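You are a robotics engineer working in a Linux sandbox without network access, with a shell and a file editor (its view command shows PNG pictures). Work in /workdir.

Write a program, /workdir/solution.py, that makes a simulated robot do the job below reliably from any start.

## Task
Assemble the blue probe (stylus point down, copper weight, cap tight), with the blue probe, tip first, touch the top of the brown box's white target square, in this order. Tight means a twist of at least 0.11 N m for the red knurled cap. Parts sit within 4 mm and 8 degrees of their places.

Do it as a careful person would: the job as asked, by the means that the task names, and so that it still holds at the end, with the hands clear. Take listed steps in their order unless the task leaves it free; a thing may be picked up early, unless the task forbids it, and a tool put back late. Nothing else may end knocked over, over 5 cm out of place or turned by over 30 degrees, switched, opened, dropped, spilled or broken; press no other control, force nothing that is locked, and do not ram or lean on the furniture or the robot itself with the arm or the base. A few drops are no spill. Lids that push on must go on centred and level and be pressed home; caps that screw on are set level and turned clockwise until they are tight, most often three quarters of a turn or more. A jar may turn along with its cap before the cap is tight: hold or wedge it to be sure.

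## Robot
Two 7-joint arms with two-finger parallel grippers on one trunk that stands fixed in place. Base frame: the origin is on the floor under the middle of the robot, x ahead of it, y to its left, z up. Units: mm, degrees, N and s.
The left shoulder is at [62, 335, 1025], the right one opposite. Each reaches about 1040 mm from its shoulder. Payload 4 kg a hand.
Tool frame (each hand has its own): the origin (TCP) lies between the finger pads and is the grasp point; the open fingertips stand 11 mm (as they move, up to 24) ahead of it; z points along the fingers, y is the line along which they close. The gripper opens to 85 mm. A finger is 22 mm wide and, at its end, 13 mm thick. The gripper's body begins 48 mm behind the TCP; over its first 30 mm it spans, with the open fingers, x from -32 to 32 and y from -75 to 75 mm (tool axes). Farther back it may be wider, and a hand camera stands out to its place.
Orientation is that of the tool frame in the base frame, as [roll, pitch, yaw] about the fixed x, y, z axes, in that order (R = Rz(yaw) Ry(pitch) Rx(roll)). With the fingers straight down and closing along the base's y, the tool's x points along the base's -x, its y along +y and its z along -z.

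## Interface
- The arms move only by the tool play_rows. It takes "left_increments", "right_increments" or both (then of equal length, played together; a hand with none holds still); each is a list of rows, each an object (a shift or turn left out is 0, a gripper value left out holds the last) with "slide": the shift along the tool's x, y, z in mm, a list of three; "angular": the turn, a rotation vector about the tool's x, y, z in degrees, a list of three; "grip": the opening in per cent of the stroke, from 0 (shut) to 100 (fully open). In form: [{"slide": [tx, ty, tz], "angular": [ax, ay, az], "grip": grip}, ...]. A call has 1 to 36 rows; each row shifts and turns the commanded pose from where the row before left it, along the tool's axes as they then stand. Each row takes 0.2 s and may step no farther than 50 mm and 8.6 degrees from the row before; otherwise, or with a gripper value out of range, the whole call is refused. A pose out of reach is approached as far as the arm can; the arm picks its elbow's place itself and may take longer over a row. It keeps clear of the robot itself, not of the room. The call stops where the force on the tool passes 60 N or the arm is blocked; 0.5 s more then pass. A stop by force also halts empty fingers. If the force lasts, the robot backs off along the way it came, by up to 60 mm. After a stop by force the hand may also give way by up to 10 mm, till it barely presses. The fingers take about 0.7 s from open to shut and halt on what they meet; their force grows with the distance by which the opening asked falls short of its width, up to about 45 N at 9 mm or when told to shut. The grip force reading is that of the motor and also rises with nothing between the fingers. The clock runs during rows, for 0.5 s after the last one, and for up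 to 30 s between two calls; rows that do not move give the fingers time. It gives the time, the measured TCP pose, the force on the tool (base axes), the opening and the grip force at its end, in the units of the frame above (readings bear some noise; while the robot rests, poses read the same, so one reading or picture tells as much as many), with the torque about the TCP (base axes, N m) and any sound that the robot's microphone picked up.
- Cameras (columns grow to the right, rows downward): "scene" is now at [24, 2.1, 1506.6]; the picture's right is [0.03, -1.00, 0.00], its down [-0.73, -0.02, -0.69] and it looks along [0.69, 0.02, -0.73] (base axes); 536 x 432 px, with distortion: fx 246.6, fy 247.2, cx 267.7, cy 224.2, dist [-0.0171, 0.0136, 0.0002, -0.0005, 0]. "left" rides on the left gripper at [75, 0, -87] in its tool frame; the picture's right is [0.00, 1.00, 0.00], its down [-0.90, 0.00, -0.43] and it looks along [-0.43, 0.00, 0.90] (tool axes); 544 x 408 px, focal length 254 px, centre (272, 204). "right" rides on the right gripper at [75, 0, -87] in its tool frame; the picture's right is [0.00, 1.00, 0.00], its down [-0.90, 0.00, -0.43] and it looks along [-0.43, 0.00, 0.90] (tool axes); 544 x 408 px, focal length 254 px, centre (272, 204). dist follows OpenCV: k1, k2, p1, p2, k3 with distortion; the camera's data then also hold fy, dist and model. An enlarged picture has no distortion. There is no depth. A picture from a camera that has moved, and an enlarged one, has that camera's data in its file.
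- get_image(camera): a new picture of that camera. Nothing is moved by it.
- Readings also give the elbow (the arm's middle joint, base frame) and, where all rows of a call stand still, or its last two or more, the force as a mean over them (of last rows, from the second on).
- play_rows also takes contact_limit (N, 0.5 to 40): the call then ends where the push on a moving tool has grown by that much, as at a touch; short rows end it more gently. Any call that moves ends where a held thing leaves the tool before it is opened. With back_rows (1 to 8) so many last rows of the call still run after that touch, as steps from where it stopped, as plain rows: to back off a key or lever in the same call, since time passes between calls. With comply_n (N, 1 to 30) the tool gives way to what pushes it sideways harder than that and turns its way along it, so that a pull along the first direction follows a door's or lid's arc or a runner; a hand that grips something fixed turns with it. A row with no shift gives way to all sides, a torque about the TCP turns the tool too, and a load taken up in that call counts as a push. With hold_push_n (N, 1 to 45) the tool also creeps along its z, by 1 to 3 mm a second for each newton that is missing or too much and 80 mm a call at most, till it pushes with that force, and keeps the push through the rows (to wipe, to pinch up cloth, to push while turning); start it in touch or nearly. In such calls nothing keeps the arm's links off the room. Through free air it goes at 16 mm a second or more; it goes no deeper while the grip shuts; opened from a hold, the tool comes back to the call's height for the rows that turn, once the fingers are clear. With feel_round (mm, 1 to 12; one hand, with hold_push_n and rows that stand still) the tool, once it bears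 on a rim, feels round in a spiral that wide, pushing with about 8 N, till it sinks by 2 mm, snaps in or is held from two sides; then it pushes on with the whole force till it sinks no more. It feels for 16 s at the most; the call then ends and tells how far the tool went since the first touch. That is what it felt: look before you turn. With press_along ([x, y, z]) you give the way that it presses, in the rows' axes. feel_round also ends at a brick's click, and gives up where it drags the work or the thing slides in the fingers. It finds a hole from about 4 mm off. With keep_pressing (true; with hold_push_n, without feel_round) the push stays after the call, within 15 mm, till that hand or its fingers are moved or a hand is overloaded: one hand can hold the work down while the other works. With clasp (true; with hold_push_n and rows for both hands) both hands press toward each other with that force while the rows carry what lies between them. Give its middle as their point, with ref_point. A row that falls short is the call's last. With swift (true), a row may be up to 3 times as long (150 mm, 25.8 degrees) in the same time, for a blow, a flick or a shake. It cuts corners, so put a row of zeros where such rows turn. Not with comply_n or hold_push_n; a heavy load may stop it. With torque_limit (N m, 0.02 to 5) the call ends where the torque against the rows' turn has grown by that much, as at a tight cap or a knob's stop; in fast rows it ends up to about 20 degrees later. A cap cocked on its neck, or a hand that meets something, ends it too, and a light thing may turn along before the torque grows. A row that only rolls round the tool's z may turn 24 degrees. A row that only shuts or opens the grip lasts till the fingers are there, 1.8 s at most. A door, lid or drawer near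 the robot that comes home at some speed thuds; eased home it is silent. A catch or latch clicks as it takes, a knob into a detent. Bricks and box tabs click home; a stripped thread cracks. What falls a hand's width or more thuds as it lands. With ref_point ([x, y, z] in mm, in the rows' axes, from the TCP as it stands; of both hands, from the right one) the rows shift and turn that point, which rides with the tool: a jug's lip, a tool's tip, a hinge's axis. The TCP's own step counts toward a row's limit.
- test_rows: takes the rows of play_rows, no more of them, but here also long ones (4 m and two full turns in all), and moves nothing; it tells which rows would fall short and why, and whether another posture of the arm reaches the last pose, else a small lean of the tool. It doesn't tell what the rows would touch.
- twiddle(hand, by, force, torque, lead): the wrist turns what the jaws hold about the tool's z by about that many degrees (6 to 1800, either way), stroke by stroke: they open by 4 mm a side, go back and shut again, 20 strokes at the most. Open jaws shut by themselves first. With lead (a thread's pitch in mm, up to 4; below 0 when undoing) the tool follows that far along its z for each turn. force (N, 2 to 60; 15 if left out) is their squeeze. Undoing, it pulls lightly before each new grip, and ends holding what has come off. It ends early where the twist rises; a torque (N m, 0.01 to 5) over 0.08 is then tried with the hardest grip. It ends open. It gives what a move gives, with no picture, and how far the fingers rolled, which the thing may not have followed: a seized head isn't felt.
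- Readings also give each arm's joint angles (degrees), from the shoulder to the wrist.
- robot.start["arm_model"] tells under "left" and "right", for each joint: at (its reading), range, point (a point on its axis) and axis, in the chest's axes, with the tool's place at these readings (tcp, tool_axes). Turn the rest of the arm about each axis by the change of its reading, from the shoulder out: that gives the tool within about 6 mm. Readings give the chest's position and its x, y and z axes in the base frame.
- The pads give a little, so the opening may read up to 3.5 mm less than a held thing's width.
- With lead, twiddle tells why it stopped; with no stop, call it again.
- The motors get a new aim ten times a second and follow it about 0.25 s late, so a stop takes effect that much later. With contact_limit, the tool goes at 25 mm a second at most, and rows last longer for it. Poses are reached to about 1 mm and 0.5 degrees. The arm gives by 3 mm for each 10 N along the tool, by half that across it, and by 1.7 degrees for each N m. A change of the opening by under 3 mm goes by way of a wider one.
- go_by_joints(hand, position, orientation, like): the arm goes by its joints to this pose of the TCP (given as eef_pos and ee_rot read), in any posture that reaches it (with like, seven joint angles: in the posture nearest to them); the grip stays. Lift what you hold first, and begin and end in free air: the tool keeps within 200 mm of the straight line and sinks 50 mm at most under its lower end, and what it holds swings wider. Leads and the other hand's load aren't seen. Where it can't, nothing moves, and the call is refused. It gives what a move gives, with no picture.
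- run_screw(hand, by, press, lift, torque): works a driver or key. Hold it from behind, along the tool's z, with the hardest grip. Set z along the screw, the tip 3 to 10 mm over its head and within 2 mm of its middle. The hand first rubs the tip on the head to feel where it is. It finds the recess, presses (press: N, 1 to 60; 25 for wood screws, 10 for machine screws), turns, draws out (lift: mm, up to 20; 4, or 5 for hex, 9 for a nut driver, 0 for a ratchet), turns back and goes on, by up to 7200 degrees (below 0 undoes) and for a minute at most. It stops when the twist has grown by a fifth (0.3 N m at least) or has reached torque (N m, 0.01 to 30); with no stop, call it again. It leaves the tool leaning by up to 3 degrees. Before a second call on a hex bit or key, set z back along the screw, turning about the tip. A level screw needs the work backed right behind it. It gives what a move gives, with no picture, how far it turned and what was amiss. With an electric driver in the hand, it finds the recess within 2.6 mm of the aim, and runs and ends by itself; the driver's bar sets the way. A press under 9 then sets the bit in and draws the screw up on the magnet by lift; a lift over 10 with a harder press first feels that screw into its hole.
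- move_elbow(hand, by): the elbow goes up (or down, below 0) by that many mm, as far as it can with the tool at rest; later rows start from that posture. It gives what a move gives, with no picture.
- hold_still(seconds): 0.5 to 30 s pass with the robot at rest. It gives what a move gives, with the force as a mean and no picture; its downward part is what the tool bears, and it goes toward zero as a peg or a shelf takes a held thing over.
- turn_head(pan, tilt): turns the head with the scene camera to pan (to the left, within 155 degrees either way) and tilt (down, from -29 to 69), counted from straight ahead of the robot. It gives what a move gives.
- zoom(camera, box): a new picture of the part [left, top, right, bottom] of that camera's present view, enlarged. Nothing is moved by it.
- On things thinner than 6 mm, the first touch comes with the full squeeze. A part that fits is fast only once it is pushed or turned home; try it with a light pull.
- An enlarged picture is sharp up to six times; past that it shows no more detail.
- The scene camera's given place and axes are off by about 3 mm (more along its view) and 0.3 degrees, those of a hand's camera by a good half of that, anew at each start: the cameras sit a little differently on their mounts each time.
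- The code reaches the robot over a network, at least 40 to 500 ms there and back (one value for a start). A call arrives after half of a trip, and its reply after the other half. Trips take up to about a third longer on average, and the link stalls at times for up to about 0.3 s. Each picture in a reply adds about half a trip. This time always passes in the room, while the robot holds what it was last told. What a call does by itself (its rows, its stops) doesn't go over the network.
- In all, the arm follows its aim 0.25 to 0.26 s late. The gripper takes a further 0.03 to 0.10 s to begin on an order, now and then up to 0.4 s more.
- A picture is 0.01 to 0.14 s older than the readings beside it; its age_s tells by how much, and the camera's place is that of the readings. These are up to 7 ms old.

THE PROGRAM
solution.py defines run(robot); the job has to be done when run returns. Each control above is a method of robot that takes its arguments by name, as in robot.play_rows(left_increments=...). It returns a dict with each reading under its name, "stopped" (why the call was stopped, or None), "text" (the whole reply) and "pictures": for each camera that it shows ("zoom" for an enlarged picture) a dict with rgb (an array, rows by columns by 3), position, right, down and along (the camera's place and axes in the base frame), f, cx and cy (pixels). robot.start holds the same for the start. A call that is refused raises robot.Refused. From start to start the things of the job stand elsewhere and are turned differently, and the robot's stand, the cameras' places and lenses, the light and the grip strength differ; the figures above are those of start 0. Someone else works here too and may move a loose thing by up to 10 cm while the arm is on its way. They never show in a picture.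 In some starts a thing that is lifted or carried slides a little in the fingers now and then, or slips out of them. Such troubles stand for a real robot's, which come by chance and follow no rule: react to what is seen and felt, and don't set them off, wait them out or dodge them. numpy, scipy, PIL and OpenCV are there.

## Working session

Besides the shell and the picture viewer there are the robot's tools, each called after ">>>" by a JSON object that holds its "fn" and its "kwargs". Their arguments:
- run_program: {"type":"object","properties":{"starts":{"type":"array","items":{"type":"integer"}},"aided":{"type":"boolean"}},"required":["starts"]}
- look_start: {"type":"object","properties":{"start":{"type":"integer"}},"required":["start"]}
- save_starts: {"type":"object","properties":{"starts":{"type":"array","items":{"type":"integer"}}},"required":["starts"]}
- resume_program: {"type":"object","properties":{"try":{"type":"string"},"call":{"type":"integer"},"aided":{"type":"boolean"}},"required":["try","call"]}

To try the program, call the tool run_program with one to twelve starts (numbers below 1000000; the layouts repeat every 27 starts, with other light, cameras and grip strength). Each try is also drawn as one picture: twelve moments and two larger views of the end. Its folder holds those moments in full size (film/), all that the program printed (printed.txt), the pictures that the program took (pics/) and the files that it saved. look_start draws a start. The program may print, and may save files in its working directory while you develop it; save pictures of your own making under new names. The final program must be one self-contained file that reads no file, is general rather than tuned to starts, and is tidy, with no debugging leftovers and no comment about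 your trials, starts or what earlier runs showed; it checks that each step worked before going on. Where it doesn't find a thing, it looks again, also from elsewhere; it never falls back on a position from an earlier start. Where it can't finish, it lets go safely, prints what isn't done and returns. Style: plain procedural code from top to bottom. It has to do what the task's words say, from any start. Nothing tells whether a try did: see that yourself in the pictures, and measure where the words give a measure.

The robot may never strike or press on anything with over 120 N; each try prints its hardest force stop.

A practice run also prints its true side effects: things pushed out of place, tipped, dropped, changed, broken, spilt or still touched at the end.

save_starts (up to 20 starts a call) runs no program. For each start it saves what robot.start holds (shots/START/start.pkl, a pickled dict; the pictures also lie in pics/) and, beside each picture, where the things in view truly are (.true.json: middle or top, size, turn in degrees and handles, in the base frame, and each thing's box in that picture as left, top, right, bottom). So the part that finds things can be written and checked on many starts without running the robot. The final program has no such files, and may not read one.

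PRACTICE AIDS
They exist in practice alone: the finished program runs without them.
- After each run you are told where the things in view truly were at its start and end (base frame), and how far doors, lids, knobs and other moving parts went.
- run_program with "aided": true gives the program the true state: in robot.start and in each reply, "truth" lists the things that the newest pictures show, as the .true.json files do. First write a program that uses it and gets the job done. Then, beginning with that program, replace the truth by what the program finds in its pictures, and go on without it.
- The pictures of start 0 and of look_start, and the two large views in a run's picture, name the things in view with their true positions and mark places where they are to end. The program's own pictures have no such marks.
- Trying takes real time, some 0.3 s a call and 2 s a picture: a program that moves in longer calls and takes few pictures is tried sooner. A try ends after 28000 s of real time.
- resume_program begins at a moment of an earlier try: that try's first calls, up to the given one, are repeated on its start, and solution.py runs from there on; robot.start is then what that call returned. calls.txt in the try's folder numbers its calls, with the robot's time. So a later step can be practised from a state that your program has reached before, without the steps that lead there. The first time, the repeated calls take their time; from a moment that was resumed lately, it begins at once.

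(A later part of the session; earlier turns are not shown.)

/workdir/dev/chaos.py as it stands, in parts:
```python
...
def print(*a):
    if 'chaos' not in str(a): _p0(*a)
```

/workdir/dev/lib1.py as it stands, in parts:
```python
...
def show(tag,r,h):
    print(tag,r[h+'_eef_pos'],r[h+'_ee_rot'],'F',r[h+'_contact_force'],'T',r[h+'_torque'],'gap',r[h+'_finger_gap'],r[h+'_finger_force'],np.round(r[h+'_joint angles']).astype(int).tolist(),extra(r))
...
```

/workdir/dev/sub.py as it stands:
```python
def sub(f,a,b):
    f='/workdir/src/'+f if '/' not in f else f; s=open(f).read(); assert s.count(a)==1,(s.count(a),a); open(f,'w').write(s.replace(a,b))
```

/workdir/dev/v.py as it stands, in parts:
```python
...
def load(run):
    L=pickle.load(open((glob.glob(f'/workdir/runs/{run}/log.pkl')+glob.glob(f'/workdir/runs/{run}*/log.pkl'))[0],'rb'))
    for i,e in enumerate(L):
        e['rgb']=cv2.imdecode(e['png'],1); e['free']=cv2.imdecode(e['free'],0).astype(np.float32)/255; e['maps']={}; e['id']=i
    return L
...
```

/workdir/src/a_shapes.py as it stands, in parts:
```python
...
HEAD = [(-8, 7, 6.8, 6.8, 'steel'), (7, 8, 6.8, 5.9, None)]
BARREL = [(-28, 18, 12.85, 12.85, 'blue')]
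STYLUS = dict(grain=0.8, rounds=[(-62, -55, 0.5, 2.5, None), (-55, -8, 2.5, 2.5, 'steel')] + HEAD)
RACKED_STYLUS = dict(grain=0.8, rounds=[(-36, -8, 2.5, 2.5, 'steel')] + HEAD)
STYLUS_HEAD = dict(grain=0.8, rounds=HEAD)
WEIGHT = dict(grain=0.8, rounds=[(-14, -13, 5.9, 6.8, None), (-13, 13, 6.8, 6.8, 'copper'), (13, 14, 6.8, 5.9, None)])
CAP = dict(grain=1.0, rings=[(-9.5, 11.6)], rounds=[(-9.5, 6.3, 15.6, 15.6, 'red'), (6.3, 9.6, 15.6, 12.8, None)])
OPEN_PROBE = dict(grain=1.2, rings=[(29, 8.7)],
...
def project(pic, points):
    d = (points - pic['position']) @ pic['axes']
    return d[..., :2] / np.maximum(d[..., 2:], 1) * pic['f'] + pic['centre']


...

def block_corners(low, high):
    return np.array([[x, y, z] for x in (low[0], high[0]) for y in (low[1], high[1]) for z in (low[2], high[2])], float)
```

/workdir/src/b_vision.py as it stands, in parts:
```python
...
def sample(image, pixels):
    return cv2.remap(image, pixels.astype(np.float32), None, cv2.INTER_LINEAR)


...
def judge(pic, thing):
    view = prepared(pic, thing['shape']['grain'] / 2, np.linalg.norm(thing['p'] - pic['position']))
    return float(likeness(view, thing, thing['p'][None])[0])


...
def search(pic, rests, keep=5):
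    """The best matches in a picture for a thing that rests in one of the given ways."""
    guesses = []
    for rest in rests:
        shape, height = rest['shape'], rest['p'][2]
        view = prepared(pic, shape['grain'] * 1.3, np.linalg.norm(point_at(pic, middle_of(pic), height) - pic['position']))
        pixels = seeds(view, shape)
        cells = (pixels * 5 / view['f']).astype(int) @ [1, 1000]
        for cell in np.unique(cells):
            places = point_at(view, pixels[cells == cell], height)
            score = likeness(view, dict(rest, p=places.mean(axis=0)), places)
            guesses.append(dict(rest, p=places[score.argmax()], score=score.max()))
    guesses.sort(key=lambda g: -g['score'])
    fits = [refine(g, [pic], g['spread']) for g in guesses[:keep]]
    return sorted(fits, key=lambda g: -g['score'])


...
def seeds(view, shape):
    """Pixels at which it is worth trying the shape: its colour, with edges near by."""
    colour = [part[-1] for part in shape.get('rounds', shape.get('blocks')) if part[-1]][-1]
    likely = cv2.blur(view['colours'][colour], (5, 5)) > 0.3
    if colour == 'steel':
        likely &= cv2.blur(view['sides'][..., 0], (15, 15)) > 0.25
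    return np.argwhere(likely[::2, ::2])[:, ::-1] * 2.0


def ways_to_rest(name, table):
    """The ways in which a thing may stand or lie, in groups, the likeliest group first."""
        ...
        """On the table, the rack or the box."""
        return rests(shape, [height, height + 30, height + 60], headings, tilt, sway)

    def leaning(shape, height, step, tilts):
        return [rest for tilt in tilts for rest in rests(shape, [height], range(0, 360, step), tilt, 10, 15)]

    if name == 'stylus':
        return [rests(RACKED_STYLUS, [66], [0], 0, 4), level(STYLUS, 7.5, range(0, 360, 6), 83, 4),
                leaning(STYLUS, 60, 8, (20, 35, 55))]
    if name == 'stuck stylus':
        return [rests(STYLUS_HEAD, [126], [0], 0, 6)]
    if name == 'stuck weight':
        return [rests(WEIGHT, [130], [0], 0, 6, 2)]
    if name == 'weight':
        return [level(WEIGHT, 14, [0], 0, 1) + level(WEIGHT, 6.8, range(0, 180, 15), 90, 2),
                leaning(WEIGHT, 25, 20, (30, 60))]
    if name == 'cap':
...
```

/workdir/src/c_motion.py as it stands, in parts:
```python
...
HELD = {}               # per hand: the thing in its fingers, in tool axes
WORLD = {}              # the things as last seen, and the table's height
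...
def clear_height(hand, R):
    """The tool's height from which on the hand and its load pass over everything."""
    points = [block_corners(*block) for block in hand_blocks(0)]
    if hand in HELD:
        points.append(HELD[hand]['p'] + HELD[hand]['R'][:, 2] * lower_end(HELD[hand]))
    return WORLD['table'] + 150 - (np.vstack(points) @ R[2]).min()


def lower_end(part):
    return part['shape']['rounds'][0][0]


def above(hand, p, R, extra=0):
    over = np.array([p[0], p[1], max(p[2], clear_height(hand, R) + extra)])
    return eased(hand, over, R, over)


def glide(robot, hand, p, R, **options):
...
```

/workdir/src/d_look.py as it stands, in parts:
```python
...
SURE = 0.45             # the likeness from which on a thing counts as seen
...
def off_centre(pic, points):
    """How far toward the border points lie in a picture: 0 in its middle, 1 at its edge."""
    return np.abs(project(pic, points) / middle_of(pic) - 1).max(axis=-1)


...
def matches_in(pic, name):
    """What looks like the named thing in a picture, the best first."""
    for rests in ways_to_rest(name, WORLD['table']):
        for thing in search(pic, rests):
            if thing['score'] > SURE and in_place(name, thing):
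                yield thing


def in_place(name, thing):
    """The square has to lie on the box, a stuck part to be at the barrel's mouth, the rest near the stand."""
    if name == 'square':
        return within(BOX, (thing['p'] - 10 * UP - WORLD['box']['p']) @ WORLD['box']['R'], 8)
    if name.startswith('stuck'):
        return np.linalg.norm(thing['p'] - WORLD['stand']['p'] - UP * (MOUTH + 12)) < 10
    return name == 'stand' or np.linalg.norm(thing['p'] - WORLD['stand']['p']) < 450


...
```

```bash
cd /workdir; cat src/f_job.py; cat dev/harness.py; ls dev; cat dev/t29.py
```

```text
# ---------------------------------------------------------------- the job

def uppermost_part(robot):
    """What shows in the barrel from straight above: 'nothing', the 'stylus', the 'weight', or a 'stuck' part."""
    mouth = WORLD['stand']['p'] + UP * MOUTH
    hand = nearer_hand(mouth)
    park(robot, other(hand))
    R = view_pose(hand, mouth, 0, 25)[1]
    go_over(robot, hand, np.append((mouth - R @ CAMERAS[hand]['position'])[:2], clear_height(hand, R)), R)
    pic = photograph(robot, hand, mouth, 40)
    rgb = cv2.blur(pic['rgb'], (5, 5))

    def colours(depth, radii):
        return sample(rgb, project(pic, np.array([round_about(mouth - UP * depth, r, 36) for r in radii]))).astype(float)

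    # A dark gap runs all round a part that has sunk in; one that is stuck in the mouth covers it.
    darkest = colours(0, np.arange(5.4, 8.3, 0.2)).max(axis=2).min(axis=0)
    if np.percentile(darkest, 92) > 0.6 * np.median(colours(0, [9.8])):
        return 'stuck'
    red, _, blue = colours(50, [4.6])[0].T
    blueness = np.median((blue - red) / (blue + red + 10))
    return 'nothing' if blueness > 0.36 else 'weight' if blueness < -0.14 else 'stylus'


def insert(robot, name):
    """Drop the stylus or the weight into the barrel."""
    uppermost = uppermost_part(robot)
    if uppermost == name:
        return
    look_around(robot)
    goal = WORLD['stand']['p'] + UP * (MOUTH + 1.5 - GRIPS[name]['down_to'])
    stuck = uppermost == 'stuck' and inspect(robot, 'stuck ' + name, goal)
    hand = pick_up(robot, name, stuck or locate(robot, name), goal)
    if not fit_into(robot, hand, goal):
        raise Setback(f'the {name} does not go into the barrel')
    let_go(robot, hand)
    WORLD[name] = dict(p=goal)
    if uppermost_part(robot) != name:
        raise Setback(f'the {name} has not sunk into the barrel')


def insert_stylus(robot):
    insert(robot, 'stylus')


def insert_weight(robot):
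    insert(robot, 'weight')


def cap_height(cap):
    """How high the cap sits over the origin of the probe's stand, if it is level and on its axis."""
    if cap is None or cap['R'][2, 2] < np.cos(np.radians(7)):
        return np.inf
    x, y, z = cap['p'] - WORLD['stand']['p']
    return z if np.hypot(x, y) < 3 else np.inf


def cap_on_stand(robot):
    return inspect(robot, 'cap', WORLD['stand']['p'] + UP * CAP_SET)


def set_cap(robot, cap):
    goal = WORLD['stand']['p'] + UP * CAP_SET
    hand = pick_up(robot, 'cap', cap, goal)
    fit_into(robot, hand, goal)
    let_go(robot, hand)
    WORLD['cap'] = dict(p=goal)
    if cap_height(cap_on_stand(robot)) > CAP_SET + 4:
        raise Setback('the cap does not sit on its thread')


def plan_hands():
    """Which hand turns the cap, its pose above it, and the other hand's pose beside the barrel."""
    stand, points = WORLD['stand']['p'], hand_points(48)
    plans = []
    for hand in SIDE:
        over = upright_at(hand, stand + UP * CAP_SET, grip_offset('cap', 0, 12), 0, points)
        beside = upright_at(other(hand), stand, grip_offset('probe', 85, 12), 85, points)
        plans.append((over[0] + beside[0], hand, over[1:], beside[1:]))
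    return min(plans, key=lambda plan: plan[0])[1:]


def reach_round(robot, hand, p, R):
    approach(robot, hand, p, R)
    grip(robot, hand, 48)
    lower_to(robot, hand, p, R)
    settle(robot, hand, p)


def twist(robot, hand, by):
    """Turn the cap. Returns True once it has taken the tightening torque."""
    READINGS.update(robot.twiddle(hand=hand, by=by, force=25, torque=0.2 if by > 0 else 0.4, lead=float(np.copysign(1.5, by))))
    AIM[hand] = tool_pose(hand)
    return 'rose to the torque' in READINGS['text']


def tighten_cap(robot):
    """One hand holds the barrel while the other screws the cap down."""
    look_around(robot)
    map_heights()
    turner, over, beside = plan_hands()
    holder = other(turner)
    reach_round(robot, holder, *beside)
    close_on(robot, holder, 'probe')
    reach_round(robot, turner, *over)
    if WORLD.pop('cap_cocked', False):
        twist(robot, turner, -360)
    tight = any(twist(robot, turner, 1080) for _ in range(4))
    let_go(robot, turner)
    park(robot, turner)
    grip(robot, holder, 48)
    height = cap_height(cap_on_stand(robot))
    if not tight or height > (CAP_SET + CAP_TIGHT) / 2:
        WORLD['cap_cocked'] = tight
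        raise Setback('the cap is not screwed home')


def close_probe(robot):
    look_around(robot)
    cap = locate(robot, 'cap')
    if cap_height(cap) > CAP_SET + 4:
        set_cap(robot, cap)
    tighten_cap(robot)


def find_probe(robot):
    """The assembled probe: in its stand, or else wherever it lies."""
    cap = cap_on_stand(robot)
    WORLD['stand_empty'] = cap_height(cap) == np.inf
    if WORLD['stand_empty']:
        return locate(robot, 'probe')
    return dict(shape=CLOSED_PROBE, p=cap['p'] - UP * CAP_TIGHT, R=np.eye(3), views=cap['views'])


def check_tip_over(robot, hand, square):
    """Make sure, looking between the fingers, that the square lies under the probe's tip."""
    pic = photograph(robot, hand, square['p'], 90, hide_hand=False)
    insist_held(hand)
    probe = held_thing(hand)
    paint_over(pic['free'], edges_in(pic, probe)[1], 0)
    now = refine(square, [pic], (3, 3, 0.3, 1, 1, 3))
    tip = probe['p'] + probe['R'][:, 2] * lower_end(probe)
    if now['score'] < SURE * 0.6 or np.linalg.norm((tip - now['p'])[:2]) > 8:
        raise Setback('the white square is not under the tip')


def touch_square(robot):
    look_around(robot)
    square = locate(robot, 'square')
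    probe = find_probe(robot)
    goal = square['p'] - UP * lower_end(probe)
    hand = pick_up(robot, 'probe', probe, goal)
    p = bring_over(robot, hand, goal)
    lower_to(robot, hand, p + UP * 8, AIM[hand][1])
    check_tip_over(robot, hand, square)

    # The stylus slides some mm into the barrel before it bears on the weight and the cap.
    felt = not slide(robot, hand, p - UP * 18, step=2, contact_limit=3)
    insist_held(hand)
    if not felt or tool_pose(hand)[0][2] > p[2] + 2:
        raise Setback('the tip did not meet the square at its height')
    press_down(robot, hand, 3)
    check_tip_over(robot, hand, square)


def stow_probe(robot):
    home = WORLD['stand']['p']
    hand = next(iter(HELD), None)
    if hand is None:
        look_around(robot)
        probe = find_probe(robot)
        if np.linalg.norm(probe['p'] - home) < 4:
            return
        hand = pick_up(robot, 'probe', probe, home)
    if not fit_into(robot, hand, home):
        raise Setback('the probe does not go into its stand')
    let_go(robot, hand)
    WORLD['probe'] = dict(p=home)
    if cap_height(cap_on_stand(robot)) > CAP_TIGHT + 3:
        raise Setback('the probe does not sit in its stand')


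TRIES = 10
STEPS = [(calibrate, 'find the probe'), (insert_stylus, 'put the stylus in'), (insert_weight, 'put the weight in'),
         (close_probe, 'screw the cap on'), (touch_square, 'touch the white square'), (stow_probe, 'put the probe back')]


def withdraw(robot):
    """Set down what is still held, and get both hands clear, the upper one first."""
    for hand in sorted(SIDE, key=lambda h: -AIM[h][0][2]):
        if still_held(hand):
            attempt(robot, put_back, hand)
        attempt(robot, clear_away, hand)


def run(robot):
    begin(robot)
    for number, (step, _) in enumerate(STEPS):
        for _ in range(TRIES):
            WORLD['trying'] = []
            if attempt(robot, step):
                break
            WORLD['failed'] += WORLD['trying']
            withdraw(robot)
        else:
            print('Not done:', ', '.join(task for _, task in STEPS[number:]))
            return
    withdraw(robot)
    print('Done: the probe is assembled, has touched the white square and stands in its holder.')


# ======== development harness (not part of the final program)
import pickle as _pk, time as _time, traceback as _tb
_LOG=[]; _TXT=[]; _T={}
_TN={'stuck stylus':('steel stylus',27),'stuck weight':('copper weight',0),'stylus':('steel stylus',27),'weight':('copper weight',0),'cap':('red knurled cap',0),'stand':('blue probe',9),'probe':('blue probe',9),'box':('brown test box',30),'square':('white target square',2.5)}
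def _say(*a): _TXT.append(f"{READINGS.get('clock',0):6.1f} "+' '.join(str(x) for x in a))
def _r(v,n=1): return np.round(np.array(v,float),n).tolist()
def _err(name,t):
    if t is None: return 'None'
    n,z=_TN[name]; tr=_T.get(n); a=t['R'][:,2]
    s=f"{name} p{_r(t['p'])} tilt {np.degrees(np.arccos(np.clip(a[2],-1,1))):.1f} score {t.get('score',0):.2f}"
    if tr: s+=f" ERR{_r(t['p']-a*z-tr['centre'])} truetilt {tr['tilt']}"
    return s
class _Robot:
    def __init__(s,r): s.r=r; s.start=r.start; s.Refused=r.Refused; s.n=0
    def __getattr__(s,k):
        def call(**kw):
            s.n+=1
            try: r=getattr(s.r,k)(**kw)
            except s.Refused as e: _say(f'#{s.n} REFUSED',k,e); raise
            if 'truth' in r: _T.update({t['name']:t for t in r['truth']})
            h=kw.get('hand') or next((x.split('_')[0] for x in kw if x.endswith('increments')),None)
            if k=='test_rows': _say(f'   #{s.n} test',h,'SHORT '+r['text'][:200] if 'would fall short' in r['text'] else 'ok')
            elif h:
                ex=[l[:230] for l in r['text'].split('\n') if not l.startswith(('left_','right_','chest','head','clock')) and 'joints allow' not in l]
                _TXT.append(f"{r['clock']:6.1f}    #{s.n} {k[:4]} {h[0]} {r[h+'_eef_pos']} {_r(r[h+'_ee_rot'],0)} F{r[h+'_contact_force']} gap {r[h+'_finger_gap']} j{[int(x) for x in r[h+'_joint angles']]} {ex or ''}")
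            return r
        return call
def _slim(t): return {k:v for k,v in t.items() if k!='views'} if isinstance(t,dict) else t
def _wrap(name,after):
    f=globals()[name]
    def g(*a,**k):
        r=f(*a,**k); after(r,*a,**k); return r
    globals()[name]=g
import sys as _sys
def _caller():
    f=_sys._getframe(); out=[]
    while f:
        if f.f_code.co_name not in ('g','_caller','_photo','<listcomp>','<lambda>','call') and f.f_code.co_filename==_caller.__code__.co_filename: out.append(f.f_code.co_name)
        f=f.f_back
    return out
def _photo(pic,robot,camera,point,width,**k):
    pic['id']=len(_LOG)
    _LOG.append(dict({k:pic[k] for k in ('position','axes','f','centre')},png=cv2.imencode('.jpg',pic['rgb'],[cv2.IMWRITE_JPEG_QUALITY,97,cv2.IMWRITE_JPEG_SAMPLING_FACTOR,cv2.IMWRITE_JPEG_SAMPLING_FACTOR_444])[1],free=cv2.imencode('.png',(pic['free']*255).astype(np.uint8))[1],camera=camera,point=point,truth=dict(_T),by=_caller(),fits=[],table=WORLD['table'],
        tool={h:tool_pose(h) for h in SIDE},gap={h:gap(h) for h in SIDE},held={h:dict(v) for h,v in HELD.items()},world={k:_slim(v) for k,v in WORLD.items() if k not in('overview','first overview','heights','room')}))
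    _say(f"pic {pic['id']} {camera} {'<'.join(_caller()[:3])}")
def _refined(t,thing,pics,*a,**k):
    for p in pics:
        if 'id' in p: _LOG[p['id']]['fits'].append(_slim(t))
_wrap('photograph',_photo); _wrap('refine',_refined)
_wrap('spot',lambda t,robot,name:_say('spot',_err(name,t)))
_wrap('inspect',lambda t,robot,name,p:_say('inspect',_r(p,0),_err(name,t)))
def _inhand(h):
    n,z=_TN[HELD[h]['name']]; tr=_T.get(n); p,R=tool_pose(h)
    return f"true_inhand{_r((tr['centre']+held_thing(h)['R'][:,2]*z-p)@R)}" if tr else ''
_STATES={}
def _step(f):
    def g(robot):
        st=(dict(AIM),dict(HELD),{k:_slim(v) for k,v in WORLD.items() if k not in('overview','first overview','heights','room')},{c:dict(v,rgb=np.zeros(v['rgb'].shape[:2]+(0,))) for c,v in CAMERAS.items()})
        _STATES[robot.n]=(f.__name__,_pk.dumps(st)); _say('=== STEP',f.__name__,'after call',robot.n)
        r=f(robot)
        if f.__name__=='calibrate': _say('calib',_err('stand',WORLD['stand']),{c:_r(CAMERAS[c]['error'],2) for c in CAMERAS})
        return r
    g.__name__=f.__name__; return g
STEPS[:]=[(_step(f),t) for f,t in STEPS]
def _resume(name,state,until=None):
    b=begin
    def again(robot):
        b(robot); a,h,w,c=_pk.loads(state); AIM.update(a); HELD.update(h); WORLD.update(w); [CAMERAS[k].update(v) for k,v in c.items()]
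    globals()['begin']=again
    names=[f.__name__ for f,_ in STEPS]; STEPS[:]=STEPS[names.index(name):names.index(until)+1 if until else None]
_wrap('check_grip',lambda t,robot,h:_say('grip',_r(HELD[h]['p']),round(held_angle(h),1),_inhand(h),_err(HELD[h]['name'],held_thing(h))))
_wrap('pick_up',lambda h,*a:_say('lifted',_r(HELD[h]['p']),round(held_angle(h),1),_inhand(h)))
_wrap('cap_on_stand',lambda t,*a:_say('cap_on',_r(t['p']-WORLD['stand']['p']) if t else ''))
_wrap('uppermost_part',lambda t,*a:_say('uppermost',t))
for _n in ('plan_grasp','plan_shift'): _wrap(_n,lambda t,*a,_n=_n:_say(_n,_r(t[0]),*((t[1],_r(t[2]),'z',_r(t[3][:,2],2),'x',_r(t[3][:,0],2),t[4]) if len(t)>1 else ())))
_wrap('plan_push',lambda t,*a:_say('plan_push',_r(t[0]),*((t[1],_r(t[2]),'z',_r(t[3][:,2],2),'x',_r(t[3][:,0],2),_r(t[4])) if len(t)>1 else ())))
_wrap('changed_places',lambda t:_say('changed',_r(t,0)))
_print=print
def print(*a): _say('PRINT',*a); _print(f"{READINGS.get('clock',0):.0f}s",*a)
_run=run
def run(robot):
    t0=_time.time(); c0=_time.process_time(); r=_Robot(robot)
    try: _run(r)
    except Exception: _say(_tb.format_exc()); _print(_tb.format_exc()[-600:])
    _print(f'{r.n} calls {len(_LOG)} pics real {_time.time()-t0:.0f}s cpu {_time.process_time()-c0:.0f}s')
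    open('log.txt','w').write('\n'.join(_TXT)+'\n'); _pk.dump(_LOG,open('log.pkl','wb')); _pk.dump(_STATES,open('states.pkl','wb'))
brief.sh
chaos.py
core0.py
fitv.py
grid.py
harness.py
lib0.py
lib1.py
mkchaos.sh
mont.py
mos.py
shapefit.py
show.py
sub.py
t1.py
t10.py
t11.py
t12.py
t13.py
t2.py
t20.py
t21.py
t22.py
t23.py
t24.py
t25.py
t26.py
t27.py
t28.py
t29.py
t3.py
t4.py
t5.py
t6.py
t7.py
t8.py
t9.py
v.py
exec(open('/workdir/dev/v.py').read())
for f in ('c_motion','d_look','e_handle'): exec(open(f'/workdir/src/{f}.py').read())
import cProfile,pstats
L=load('025_start6'); E=[e for e in L if e['by'][1]=='inspect']; e=E[2]; WORLD.update(e['world'])
print(e['id'],len(E))
pr=cProfile.Profile(); pr.enable()
for g in ways_to_rest('stylus',WORLD['table']):
    t0=time.process_time(); r=search(e,g); print(len(g),time.process_time()-t0,r[0]['score'])
pr.disable(); pstats.Stats(pr).sort_stats('cumtime').print_stats(12)
v=prepared(e,0.8*1.3,230); print(v['sides'].shape,len(seeds(v,STYLUS)))
```

```bash
cd /workdir; cat dev/v.py dev/show.py dev/brief.sh dev/mkchaos.sh dev/chaos.py; ls runs; cat dev/t23.py
```

```text
import pickle,sys,time,glob,os
for f in ('a_shapes','b_vision'): exec(open(f'/workdir/src/{f}.py').read())
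from PIL import Image
def as_pic(z):
    return dict(rgb=z['rgb'],position=np.array(z['position'],float),axes=np.column_stack([z['right'],z['down'],z['along']]),f=z['f'],centre=np.array([z['cx'],z['cy']])-0.5,maps={},free=np.ones(z['rgb'].shape[:2],np.float32))
def draw(pic,things,size=300,mm=None,text=''):
    t=things[0]; c=project(pic,t['p']); d=np.linalg.norm(t['p']-pic['position'])
    pts=np.vstack([edges_in(pic,t)[1] for t in things[:1]]); lo,hi=pts.min(0),pts.max(0); c=(lo+hi)/2; h=(hi-lo).max()*0.65
    if mm: h=mm/2*pic['f']/d
    k=size/2/h; M=np.array([[k,0,size/2-k*c[0]],[0,k,size/2-k*c[1]]])
    im=cv2.warpAffine(pic['rgb'],M,(size,size),flags=cv2.INTER_CUBIC)
    for t,col in zip(things,[(0,255,0),(255,255,0),(255,0,255)]):
        for u in edges_in(pic,t)[1]@M[:,:2].T+M[:,2]: cv2.circle(im,(int(u[0]*16),int(u[1]*16)),16,col,-1,cv2.LINE_AA,4)
    cv2.putText(im,text,(2,12),0,0.42,(255,255,0),1,cv2.LINE_AA)
    return im
def sheet(ims,cols,name='/workdir/pics/a.png'):
    while len(ims)%cols: ims.append(ims[0]*0)
    Image.fromarray(np.vstack([np.hstack(ims[i:i+cols]) for i in range(0,len(ims),cols)])).save(name)
TN={'stylus':'steel stylus','weight':'copper weight','cap':'red knurled cap','stand':'blue probe','probe':'blue probe','box':'brown test box','square':'white target square'}
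TZ={'stylus':27,'weight':0,'cap':0,'stand':9,'probe':9,'box':30,'square':2.5}
def load(run):
    L=pickle.load(open((glob.glob(f'/workdir/runs/{run}/log.pkl')+glob.glob(f'/workdir/runs/{run}*/log.pkl'))[0],'rb'))
    for i,e in enumerate(L):
        e['rgb']=cv2.imdecode(e['png'],1); e['free']=cv2.imdecode(e['free'],0).astype(np.float32)/255; e['maps']={}; e['id']=i
    return L
def whole(e,things,scale=0.7,text=''):
    im=e['rgb'].copy(); im[e['free']<0.5]=im[e['free']<0.5]//2+np.array([0,0,50],np.uint8)
    for t,col in zip(things,[(0,255,0),(255,255,0),(255,0,255)]):
        for u in edges_in(e,t)[1]: cv2.circle(im,(int(u[0]*16),int(u[1]*16)),22,col,-1,cv2.LINE_AA,4)
    im=cv2.resize(im,(int(544*scale),int(408*scale)),interpolation=cv2.INTER_AREA)
    cv2.putText(im,text,(2,12),0,0.42,(255,255,0),1,cv2.LINE_AA); return im
_c,_s=np.cos(np.radians(25.5)),np.sin(np.radians(25.5))
MOUNT=np.column_stack([[0,1,0],[-_c,0,-_s],[-_s,0,_c]])
def nominal(L):
    for e in L:
        if e['camera']!='scene':
            p,R=e['tool'][e['camera']]; e['position']=p+R@[75,0,-87]; e['axes']=R@MOUNT
    return L
exec(open('/workdir/dev/v.py').read())
# show.py run cols scale ids...
run=sys.argv[1]; L=load(run); ids=[int(x) for x in sys.argv[4:]] or range(len(L)); ims=[]
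for i in ids:
    e=L[i]; F=sorted(e['fits'],key=lambda t:-t['score'])[:1]
    ims.append(whole(e,F,float(sys.argv[3]),f"{i} {e['by'][0]} {F[0]['score']:.2f}" if F else f"{i} {e['by'][0]}"))
sheet(ims,int(sys.argv[2]))
#!/bin/bash
# brief.sh run-glob [pattern]
for d in /workdir/runs/$1; do echo "--- $d"; grep -v '#[0-9]* \(play\|hold\|test\|go_b\)' $d/log.txt | grep -v ' pic \|spot \|STEP' | sed 's/, /,/g' | grep "${2:-.}" | cut -c1-${3:-200}; done
#!/bin/bash
# mkchaos.sh 'stylus=1,weight=1' seed stop
cd /workdir; ./build.sh; sed "s/DROPSPEC/$1/; s/SEED/$2/; s/STOP/${3:-1}/" dev/chaos.py >> solution.py; python -c "exec(open('solution.py').read())"

# ======== deliberate drops (practice only)
_DROPS=dict(DROPSPEC)
_rng=None; TRIES=25
class _Enough(Exception): pass
def _drop(robot,hand):
    _say('CHAOS drop',HELD[hand]['name'],_r(held_thing(hand)['p']))
    play(robot,hand,[dict(grip=(gap(hand)+7)/0.85)]); wait(robot); grip(robot,hand,0)
    raise Setback('chaos')
_bring=bring_over; _HOME={}; _FAILS=[0]
def bring_over(robot,hand,goal):
    global _rng
    if _rng is None: _rng=np.random.default_rng(int(abs(AIM[hand][0].sum())*10)+SEED)
    name=HELD[hand]['name']; home=_HOME.setdefault(name,held_thing(hand)['p']); _FAILS[0]=0
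    if _DROPS.get(name,0)>0:
        _DROPS[name]-=1
        while True:
            q=home+(goal-home)*_rng.choice([0,_rng.random(),_rng.random(),_rng.random(),1])
            if np.linalg.norm((q-WORLD['stand']['p'])[:2])>6 or name in('cap','probe'): break
        q[2]=goal[2]; q[:2]+=_rng.normal(0,1.5,2)
        approach(robot,hand,*upright_pose(hand,q))
        _drop(robot,hand)
    if STOP and not any(_DROPS.values()):
        clear_away(robot,hand); raise _Enough
    return _bring(robot,hand,goal)
_withdraw=withdraw
def withdraw(robot):
    _withdraw(robot); _FAILS[0]+=1
    if _FAILS[0]>5 or READINGS['clock']>3500: _print('GAVE UP',_DROPS); raise _Enough
_places=places_to_look
def places_to_look(robot,name):
    for i,p in enumerate(_places(robot,name)):
        if i>11: _print('SEARCH GAVE UP',_DROPS); raise _Enough
        yield p
_run0=_run
def _run(r):
    try: _run0(r)
    except _Enough: _print('enough')
_p0=print
def print(*a):
    if 'chaos' not in str(a): _p0(*a)
002_start1
004_start0
005_start0
006_start5
007_start5
008_start5
009_start0
010_start0
011_start0
012_start0
012_start1
012_start10
012_start11
012_start2
012_start3
012_start4
012_start5
012_start6
012_start7
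012_start8
012_start9
013_start0
014_start1
014_start10
014_start2
014_start5
015_start13
015_start2
015_start22
015_start5
016_start2
017_start2
018_start10
018_start12
018_start13
018_start2
018_start23
018_start5
019_start10
020_start10
020_start14
020_start15
020_start23
021_start10
022_start10
022_start16
022_start17
022_start18
022_start19
022_start20
023_start21
023_start24
023_start25
023_start26
024_start21
024_start3
024_start4
024_start6
025_start3
025_start6
025_start7
025_start8
exec(open('/workdir/dev/v.py').read())
for f in ('c_motion','d_look','e_handle'): exec(open(f'/workdir/src/{f}.py').read())
# re-triangulate + re-plan at every 'take'
for run in sorted(glob.glob('/workdir/runs/'+sys.argv[1])):
    L=load(os.path.basename(run))
    for e in L:
        if e['by'][0]!='take': continue
        name={'insert_stylus':'stylus','insert_weight':'weight','close_probe':'cap'}.get(next((b for b in e['by'] if b in('insert_stylus','insert_weight','close_probe')),None))
        if not name: continue
        WORLD.clear(); WORLD.update(e['world']); WORLD['failed']=[]
        WORLD['overview']=[x for x in L[:e['id']] if x['by'][0]=='survey'][-1]
        v=[x for x in L[:e['id']] if x['by'][0]=='look_from_above'][-2:]
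        g=next(matches_in(v[0],name),None)
        if g is None: print(os.path.basename(run),name,'no guess'); continue
        t=dict(triangulate(g,*v),views=v); tr=e['truth'][TN[name]]
        map_heights(t); goal=WORLD['stand']['p']+UP*33
        a=plan_grasp(name,t,goal,GRIPS[name]['angles']); lying=abs(t['R'][2,2])<0.95
        b=plan_shift(name,t) if lying else [np.nan]
        print(os.path.basename(run),e['id'],name,'lying' if lying else '',f"score {t['score']:.2f} err",np.round(t['p']-t['R'][:,2]*TZ[name]-tr['centre'],1),f"grasp {a[0]:.1f} {a[1]} open {a[4]} z{np.round(a[3][:,2],2)} shift {b[0]:.1f}")
        if lying and min(a[0],b[0])>15:
            t0=time.process_time(); c=plan_push(t); print('    push',round(c[0],1),c[1],np.round(c[2]),'z',np.round(c[3][:,2],2),'y',np.round(c[3][:,1],2),np.round(c[4]),f'cpu {time.process_time()-t0:.0f}')
```

```bash
cd /workdir; python dev/t29.py 2>&1 | head -40; du -sh runs; df -h /workdir | tail -1
```

```text
17 69
1 0.5166310250000001 0.27646200983168084
180 33.333288978 0.3228214295073234
135 22.918917309 0.5099935010776846
         7828716 function calls (7828701 primitive calls) in 60.070 seconds

   Ordered by: cumulative time
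   List reduced from 197 to 12 due to restriction <12>

   ncalls  tottime  percall  cumtime  percall filename:lineno(function)
        3    0.597    0.199   60.054   20.018 <string>:137(search)
     6335    0.836    0.000   56.617    0.009 <string>:61(likeness)
     6410    0.798    0.000   31.813    0.005 <string>:48(edges_in)
     6410    5.646    0.001   30.040    0.005 <string>:78(outline)
    12670   13.156    0.001   13.264    0.001 <string>:66(pixels_of)
    38410    1.698    0.000    8.623    0.000 <string>:82(ring)
    25415    0.096    0.000    7.876    0.000 <string>:33(sample)
    25415    7.375    0.000    7.375    0.000 {remap}
    47566    1.886    0.000    5.865    0.000 <string>:86(line)
     6410    3.289    0.001    4.884    0.001 <string>:67(within)


(144, 192, 3) 3265
805M	runs
/dev/vda        252G  2.4G   79G   3% /
```

```bash
cd /workdir; cp -r src /tmp/src_v5; cat > dev/t30.py <<'EOF'
exec(open('/workdir/dev/v.py').read())
for f in ('c_motion','d_look','e_handle'): exec(open(f'/workdir/src/{f}.py').read())
# list hand pictures of dropped styluses
import collections
for run in ['024_start3','024_start4','024_start6','024_start21','025_start3','025_start6','025_start7','025_start8']:
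    L=load(run); seen=collections.OrderedDict()
    for e in L:
        if 'insert_stylus' in e['by'] and e['by'][1] in('inspect',):
            t=e['truth']['steel stylus']; c=np.array(t['centre'],float)
            key=tuple(np.round(c/3).astype(int))
            if off_centre(e,c)<0.8: seen.setdefault(key,[]).append((e['id'],t['tilt'],c))
    for k,v in seen.items(): print(run,np.round(v[0][2]),v[0][1],[x[0] for x in v][:10])
print(t)
EOF
python dev/t30.py
```

```text
Traceback (most recent call last):
  File "/workdir/dev/t30.py", line 6, in <module>
    L=load(run); seen=collections.OrderedDict()
  File "<string>", line 22, in load
IndexError: list index out of range
```

```bash
cd /workdir; ls runs/024*/ runs/025*/; sed -i "s/\['024_start3',/[/" dev/t30.py; python dev/t30.py
```

```text
runs/024_start21/:
calls.txt
film.png
log.pkl
log.txt
printed.txt
solution.py
states.pkl

runs/024_start3/:
calls.txt
film.png
log.txt
printed.txt
solution.py
states.pkl

runs/024_start4/:
calls.txt
film.png
log.pkl
log.txt
printed.txt
solution.py
states.pkl

runs/024_start6/:
calls.txt
film.png
log.pkl
log.txt
printed.txt
solution.py
states.pkl

runs/025_start3/:
calls.txt
film
film.png
log.pkl
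log.txt
pics
printed.txt
solution.py
states.pkl

runs/025_start6/:
calls.txt
film
film.png
log.pkl
log.txt
pics
printed.txt
solution.py
states.pkl

runs/025_start7/:
calls.txt
film
film.png
log.pkl
log.txt
pics
printed.txt
solution.py
states.pkl

runs/025_start8/:
calls.txt
film
film.png
log.pkl
log.txt
pics
printed.txt
solution.py
states.pkl
024_start4 [490.  49. 839.] 2 [10, 11]
024_start4 [503. 114. 805.] 85 [26, 27]
024_start4 [668.  -9. 805.] 85 [34, 35]
024_start6 [629. -38. 839.] 2 [10, 11]
024_start6 [760.  11. 805.] 85 [18, 19, 23, 24, 28, 29, 30, 34, 35, 39]
024_start21 [568.  50. 839.] 2 [10, 11]
025_start3 [579. -42. 839.] 2 [11, 12]
025_start3 [598.  73. 809.] 93 [29, 30, 31]
025_start3 [580.  80. 805.] 85 [36, 37]
025_start3 [578. -44. 839.] 2 [42, 43]
025_start3 [582.  -2. 805.] 85 [48, 49]
025_start3 [506.  18. 805.] 85 [54, 55]
025_start6 [629. -38. 839.] 2 [11, 12]
025_start6 [ 432. -342.  805.] 85 [27, 28]
025_start6 [626. -38. 839.] 7 [33, 34]
025_start6 [ 633. -155.  805.] 85 [39, 40, 41]
025_start6 [588. -12. 811.] 85 [46, 47]
025_start6 [586.  -7. 811.] 85 [51, 52, 53, 54, 55, 56, 57, 58]
025_start6 [584.   3. 811.] 85 [62, 63, 64, 65, 66, 67, 68, 69, 70, 71]
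025_start7 [561.  59. 839.] 2 [11, 12, 17, 18]
025_start7 [622. 186. 805.] 85 [24, 25]
025_start7 [633. 209. 805.] 85 [29, 30, 31]
025_start7 [757.  66. 805.] 85 [36, 37]
025_start7 [761.  62. 805.] 85 [42, 43]
025_start7 [710.  39. 805.] 85 [48, 49]
025_start7 [601. 106. 805.] 85 [54, 55]
025_start7 [548. 115. 805.] 85 [60, 61]
025_start7 [573.  71. 834.] 83 [66, 67, 68]
025_start8 [711.  26. 839.] 2 [11, 12]
025_start8 [699.   9. 835.] 85 [17, 18, 23, 24, 29, 30, 35, 36, 41, 42]
{'name': 'steel stylus', 'centre': [699.0, 9.0, 835.0], 'size': [14.0, 14.0, 70.0], 'yaw': 168.0, 'tilt': 85, 'foot_top_z': [824.0, 846.0]}
```

```bash
cd /workdir; cat > dev/t31.py <<'EOF'
exec(open('/workdir/dev/v.py').read())
for f in ('c_motion','d_look','e_handle'): exec(open(f'/workdir/src/{f}.py').read())
CASES={'024_start4':[10,26,27,34,35],'024_start6':[18,19,23],'025_start3':[29,30,31,36,48,54],'025_start6':[27,33,39,46,47,51,52,53,54,62,63,64],'025_start7':[24,29,36,42,48,54,60,66,67],'025_start8':[17,18,23]}
ims=[]
for run,ids in CASES.items():
    L=load(run)
    for i in ids:
        e=L[i]; WORLD.clear(); WORLD.update(e['world']); t=e['truth']['steel stylus']; c=np.array(t['centre'],float)
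        t0=time.process_time(); out=[]
        for gi,g in enumerate(ways_to_rest('stylus',WORLD['table'])):
            for m in search(e,g):
                if m['score']>SURE*0.8:
                    mid=m['p']-m['R'][:,2]*27; err=np.linalg.norm(project(e,mid)-project(e,c))*np.linalg.norm(c-e['position'])/e['f']
                    out.append((gi,m['score'],judge(e,dict(m,shape=STYLUS_HEAD)),err,in_sight(e,m) if 'in_sight' in globals() else 1,in_place('stylus',m),m))
        best={}
        for o in out: best.setdefault((o[0],o[3]<7,o[4] and o[5]),o)
        print(run,i,f'cpu {time.process_time()-t0:.0f}',' | '.join(f"g{o[0]} {'TRUE' if o[3]<7 else 'false'} {o[1]:.2f} head {o[2]:.2f}{'' if o[4] and o[5] else ' rej'}" for o in best.values()),flush=True)
EOF
python - <<'EOF'
exec(open('/workdir/dev/sub.py').read())
sub('b_vision.py',"cells = (pixels * 5 / view['f']).astype(int) @ [1, 1000]","cells = (pixels * 3 / view['f']).astype(int) @ [1, 1000]")
sub('b_vision.py',"""        likely &= cv2.blur(view['sides'][..., 0], (15, 15)) > 0.25
""","""        likely &= cv2.blur(view['sides'][..., 0], (15, 15)) > 0.25
    likely &= view['free'] > 0.5
""")
sub('d_look.py','''def in_place(name, thing):''','''def in_sight(pic, thing):
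    return sample(pic['free'], project(pic, thing['p'][None, None]))[0, 0] > 0.5


def in_place(name, thing):''')
EOF
cat dev/sub.py; (timeout 570 python dev/t31.py)
```

```text
def sub(f,a,b):
    f='/workdir/src/'+f if '/' not in f else f; s=open(f).read(); assert s.count(a)==1,(s.count(a),a); open(f,'w').write(s.replace(a,b))
024_start4 10 cpu 47 g0 TRUE 0.78 head 0.85 | g1 false 0.43 head 0.52 | g2 false 0.62 head 0.62
024_start4 26 cpu 33 g1 TRUE 0.75 head 0.70 | g2 false 0.54 head 0.54
024_start4 27 cpu 17 g0 false 0.40 head 0.40 | g1 TRUE 0.62 head 0.41 | g1 false 0.48 head -0.06 | g2 TRUE 0.43 head -0.06 | g2 false 0.39 head -0.05
024_start4 34 cpu 32 g1 TRUE 0.59 head 0.42 | g1 false 0.47 head -0.00 | g2 false 0.38 head -0.00
024_start4 35 cpu 14 g1 TRUE 0.72 head 0.57 | g2 false 0.48 head 0.49 | g2 TRUE 0.42 head 0.05
024_start6 18 cpu 25 g0 false 0.38 head 0.39 | g1 TRUE 0.52 head 0.39 | g2 false 0.65 head 0.65
024_start6 19 cpu 16 g1 TRUE 0.69 head 0.51 | g1 false 0.41 head 0.15 | g2 false 0.56 head 0.56
024_start6 23 cpu 24 g1 TRUE 0.45 head 0.36 | g2 false 0.63 head 0.63
025_start3 29 cpu 51 g1 TRUE 0.55 head 0.45 | g1 false 0.42 head 0.24 | g2 false 0.41 head 0.41
025_start3 30 cpu 30 g1 TRUE 0.62 head 0.53 | g2 false 0.61 head 0.61
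025_start3 31 cpu 16 g0 false 0.37 head 0.43 | g1 TRUE 0.62 head 0.46 | g2 false 0.65 head 0.65
025_start3 36 cpu 36 g1 TRUE 0.70 head 0.59 | g2 false 0.43 head -0.09
025_start3 48 cpu 38 g0 false 0.43 head 0.43 | g1 TRUE 0.57 head 0.42 | g2 false 0.80 head 0.81
025_start3 54 cpu 30 g1 TRUE 0.68 head 0.50 | g1 false 0.37 head -0.05 | g2 false 0.57 head 0.57
025_start6 27 cpu 22 g0 false 0.39 head 0.38 | g1 TRUE 0.67 head 0.59 | g1 false 0.52 head -0.11 | g2 false 0.54 head 0.54
025_start6 33 cpu 32 g0 TRUE 0.47 head 0.66 | g2 false 0.83 head 0.83
025_start6 39 cpu 30 g1 TRUE 0.73 head 0.49 | g2 false 0.63 head 0.19 | g2 TRUE 0.40 head 0.11
025_start6 46 cpu 33 g1 TRUE 0.62 head 0.58 | g1 false 0.41 head 0.11 | g2 false 0.43 head 0.43
025_start6 47 cpu 14 g1 TRUE 0.60 head 0.56 | g2 false 0.46 head 0.46
025_start6 51 cpu 29 g1 false 0.47 head -0.08 rej | g1 false 0.45 head -0.09 | g2 false 0.36 head 0.29
```

```bash
cd /workdir; python - <<'EOF'
exec(open('/workdir/dev/sub.py').read())
sub('a_shapes.py',"""BARREL = [(-28, 18, 12.85, 12.85, 'blue')]
STYLUS = dict(grain=0.8, rounds=[(-62, -55, 0.5, 2.5, None), (-55, -8, 2.5, 2.5, 'steel')] + HEAD)
""","""SHAFT = [(-62, -55, 0.5, 2.5, None), (-55, -8, 2.5, 2.5, 'steel')]
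BARREL = [(-28, 18, 12.85, 12.85, 'blue')]
STYLUS = dict(grain=0.8, rounds=SHAFT + HEAD)
""")
sub('a_shapes.py',"""STYLUS_HEAD = dict(grain=0.8, rounds=HEAD)
""","""STYLUS_HEAD = dict(grain=0.8, rounds=HEAD)
STYLUS_SHAFT = dict(grain=0.8, rounds=SHAFT)
""")
sub('a_shapes.py',"""def block_corners(low, high):""","""def lower_end(part):
    return part['shape']['rounds'][0][0]


def tip_of(part):
    return part['p'] + part['R'][:, 2] * lower_end(part)


def block_corners(low, high):""")
sub('c_motion.py',"""def lower_end(part):
    return part['shape']['rounds'][0][0]


""","")
sub('c_motion.py',"points.append(HELD[hand]['p'] + HELD[hand]['R'][:, 2] * lower_end(HELD[hand]))","points.append(tip_of(HELD[hand]))")
sub('f_job.py',"""    tip = probe['p'] + probe['R'][:, 2] * lower_end(probe)
    if now['score'] < SURE * 0.6 or np.linalg.norm((tip - now['p'])[:2]) > 8:""","""    if now['score'] < SURE * 0.6 or np.linalg.norm((tip_of(probe) - now['p'])[:2]) > 8:""")
sub('d_look.py','''def in_sight(pic, thing):
    return sample(pic['free'], project(pic, thing['p'][None, None]))[0, 0] > 0.5
''','''def shows_whole(pic, thing):
    """Round and straight edges abound, so of a loose stylus both the head and the shaft have to show."""
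    parts = (STYLUS_HEAD, STYLUS_SHAFT) if thing['shape'] is STYLUS else ()
    return all(judge(pic, dict(thing, shape=part)) > 0.25 for part in parts)
''')
sub('d_look.py',"if thing['score'] > SURE and in_place(name, thing):","if thing['score'] > SURE and shows_whole(pic, thing) and in_place(name, thing):")
sub('d_look.py','''    """The square has to lie on the box, a stuck part to be at the barrel's mouth, the rest near the stand."""
''','''    """The square has to lie on the box, a stuck part to be at the barrel's mouth, the rest on the table near by."""
    if 'rounds' in thing['shape'] and tip_of(thing)[2] < WORLD['table'] - 8:
        return False
''')
sub('b_vision.py',"leaning(STYLUS, 60, 8, (20, 35, 55))","leaning(STYLUS, 60, 8, (30, 55))")
EOF
sed -i "s/in_sight(e,m) if 'in_sight' in globals() else 1/shows_whole(e,m)/; s/head {o\[2\]:.2f}/head {o[2]:.2f} shaft {judge(e,dict(o[6],shape=STYLUS_SHAFT)):.2f}/" dev/t31.py
sed -i "s/^CASES=.*/CASES={'024_start6':[18,23],'025_start3':[29,48],'025_start6':[33,39,51,52,53,54,55,56,62,63,64,65],'025_start7':[60,66,67],'025_start8':[17,18]}/" dev/t31.py; (timeout 570 python dev/t31.py)
```

```text
024_start6 18 cpu 23 g0 false 0.38 head 0.39 shaft 0.24 | g1 TRUE 0.52 head 0.39 shaft 0.61
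024_start6 23 cpu 20 g1 TRUE 0.45 head 0.36 shaft 0.50
025_start3 29 cpu 42 g1 TRUE 0.55 head 0.45 shaft 0.59 | g1 false 0.42 head 0.24 shaft 0.53 rej | g2 false 0.44 head 0.44 shaft 0.09 rej
025_start3 48 cpu 30 g0 false 0.43 head 0.43 shaft 0.00 | g1 TRUE 0.57 head 0.42 shaft 0.69 | g1 TRUE 0.39 head 0.21 shaft 0.56 rej | g2 false 0.54 head 0.76 shaft -0.21 rej | g2 false 0.48 head 0.48 shaft 0.73
025_start6 33 cpu 24 g0 TRUE 0.47 head 0.66 shaft -0.19 | g2 false 0.80 head 0.80 shaft -0.02 rej
025_start6 39 cpu 17 g1 TRUE 0.73 head 0.49 shaft 0.81 | g1 TRUE 0.54 head 0.25 shaft 0.68 rej | g2 false 0.63 head 0.19 shaft 0.68 rej | g2 TRUE 0.40 head 0.11 shaft 0.51 rej
025_start6 51 cpu 18 g1 false 0.47 head -0.08 shaft 0.64 rej | g2 false 0.36 head 0.29 shaft 0.38
025_start6 52 cpu 13 g1 TRUE 0.60 head 0.43 shaft 0.71 | g1 TRUE 0.38 head 0.12 shaft 0.59 rej | g2 false 0.43 head 0.37 shaft 0.19 rej | g2 TRUE 0.42 head 0.34 shaft 0.43
025_start6 53 cpu 14 g0 false 0.40 head 0.39 shaft 0.24 | g1 false 0.46 head 0.27 shaft 0.54 | g1 false 0.37 head 0.21 shaft 0.46 rej | g2 false 0.46 head 0.46 shaft -0.36 rej | g2 false 0.40 head 0.34 shaft 0.26
025_start6 54 cpu 10 g0 false 0.46 head 0.47 shaft 0.32 | g1 TRUE 0.45 head 0.42 shaft 0.45 | g2 TRUE 0.40 head 0.19 shaft 0.56 rej
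025_start6 55 cpu 13 g2 false 0.40 head 0.41 shaft 0.37
025_start6 56 cpu 17 g1 TRUE 0.45 head 0.42 shaft 0.52 | g1 false 0.38 head 0.41 shaft 0.27 | g2 false 0.41 head 0.41 shaft 0.37
025_start6 62 cpu 17 g0 false 0.40 head 0.40 shaft -0.38 | g1 false 0.45 head 0.10 shaft 0.47 rej | g2 false 0.46 head 0.09 shaft 0.56 rej | g2 TRUE 0.42 head 0.24 shaft 0.50 rej
025_start6 63 cpu 16 g0 false 0.39 head 0.43 shaft 0.06
025_start6 64 cpu 20 g0 false 0.40 head 0.41 shaft 0.24 | g1 TRUE 0.59 head 0.44 shaft 0.69 | g1 false 0.49 head 0.15 shaft 0.70 rej | g1 false 0.38 head 0.26 shaft 0.41 | g2 false 0.43 head 0.32 shaft 0.46
025_start6 65 cpu 11 g1 false 0.37 head 0.02 shaft 0.46 rej | g2 false 0.42 head 0.35 shaft 0.42 | g2 false 0.37 head 0.02 shaft 0.45 rej
025_start7 60 cpu 21 g0 false 0.41 head 0.40 shaft 0.30 | g1 TRUE 0.63 head 0.45 shaft 0.77 | g2 TRUE 0.46 head 0.13 shaft 0.70 rej
025_start7 66 cpu 22 g0 false 0.38 head 0.38 shaft -0.00 | g1 TRUE 0.49 head 0.33 shaft 0.60 | g1 false 0.45 head 0.06 shaft 0.70 rej | g1 false 0.41 head 0.33 shaft 0.41 | g2 false 0.66 head 0.66 shaft 0.03 rej
025_start7 67 cpu 32 g1 TRUE 0.59 head 0.46 shaft 0.61 | g1 TRUE 0.44 head 0.24 shaft 0.56 rej | g2 false 0.48 head 0.48 shaft -0.05 rej
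025_start8 17 cpu 21 g1 TRUE 0.53 head 0.43 shaft 0.62 | g2 TRUE 0.47 head 0.26 shaft 0.58 | g2 false 0.38 head 0.31 shaft 0.38 | g2 false 0.37 head 0.24 shaft 0.48 rej
025_start8 18 cpu 12 g1 false 0.38 head 0.02 shaft 0.57 rej | g2 false 0.42 head 0.42 shaft 0.52
```

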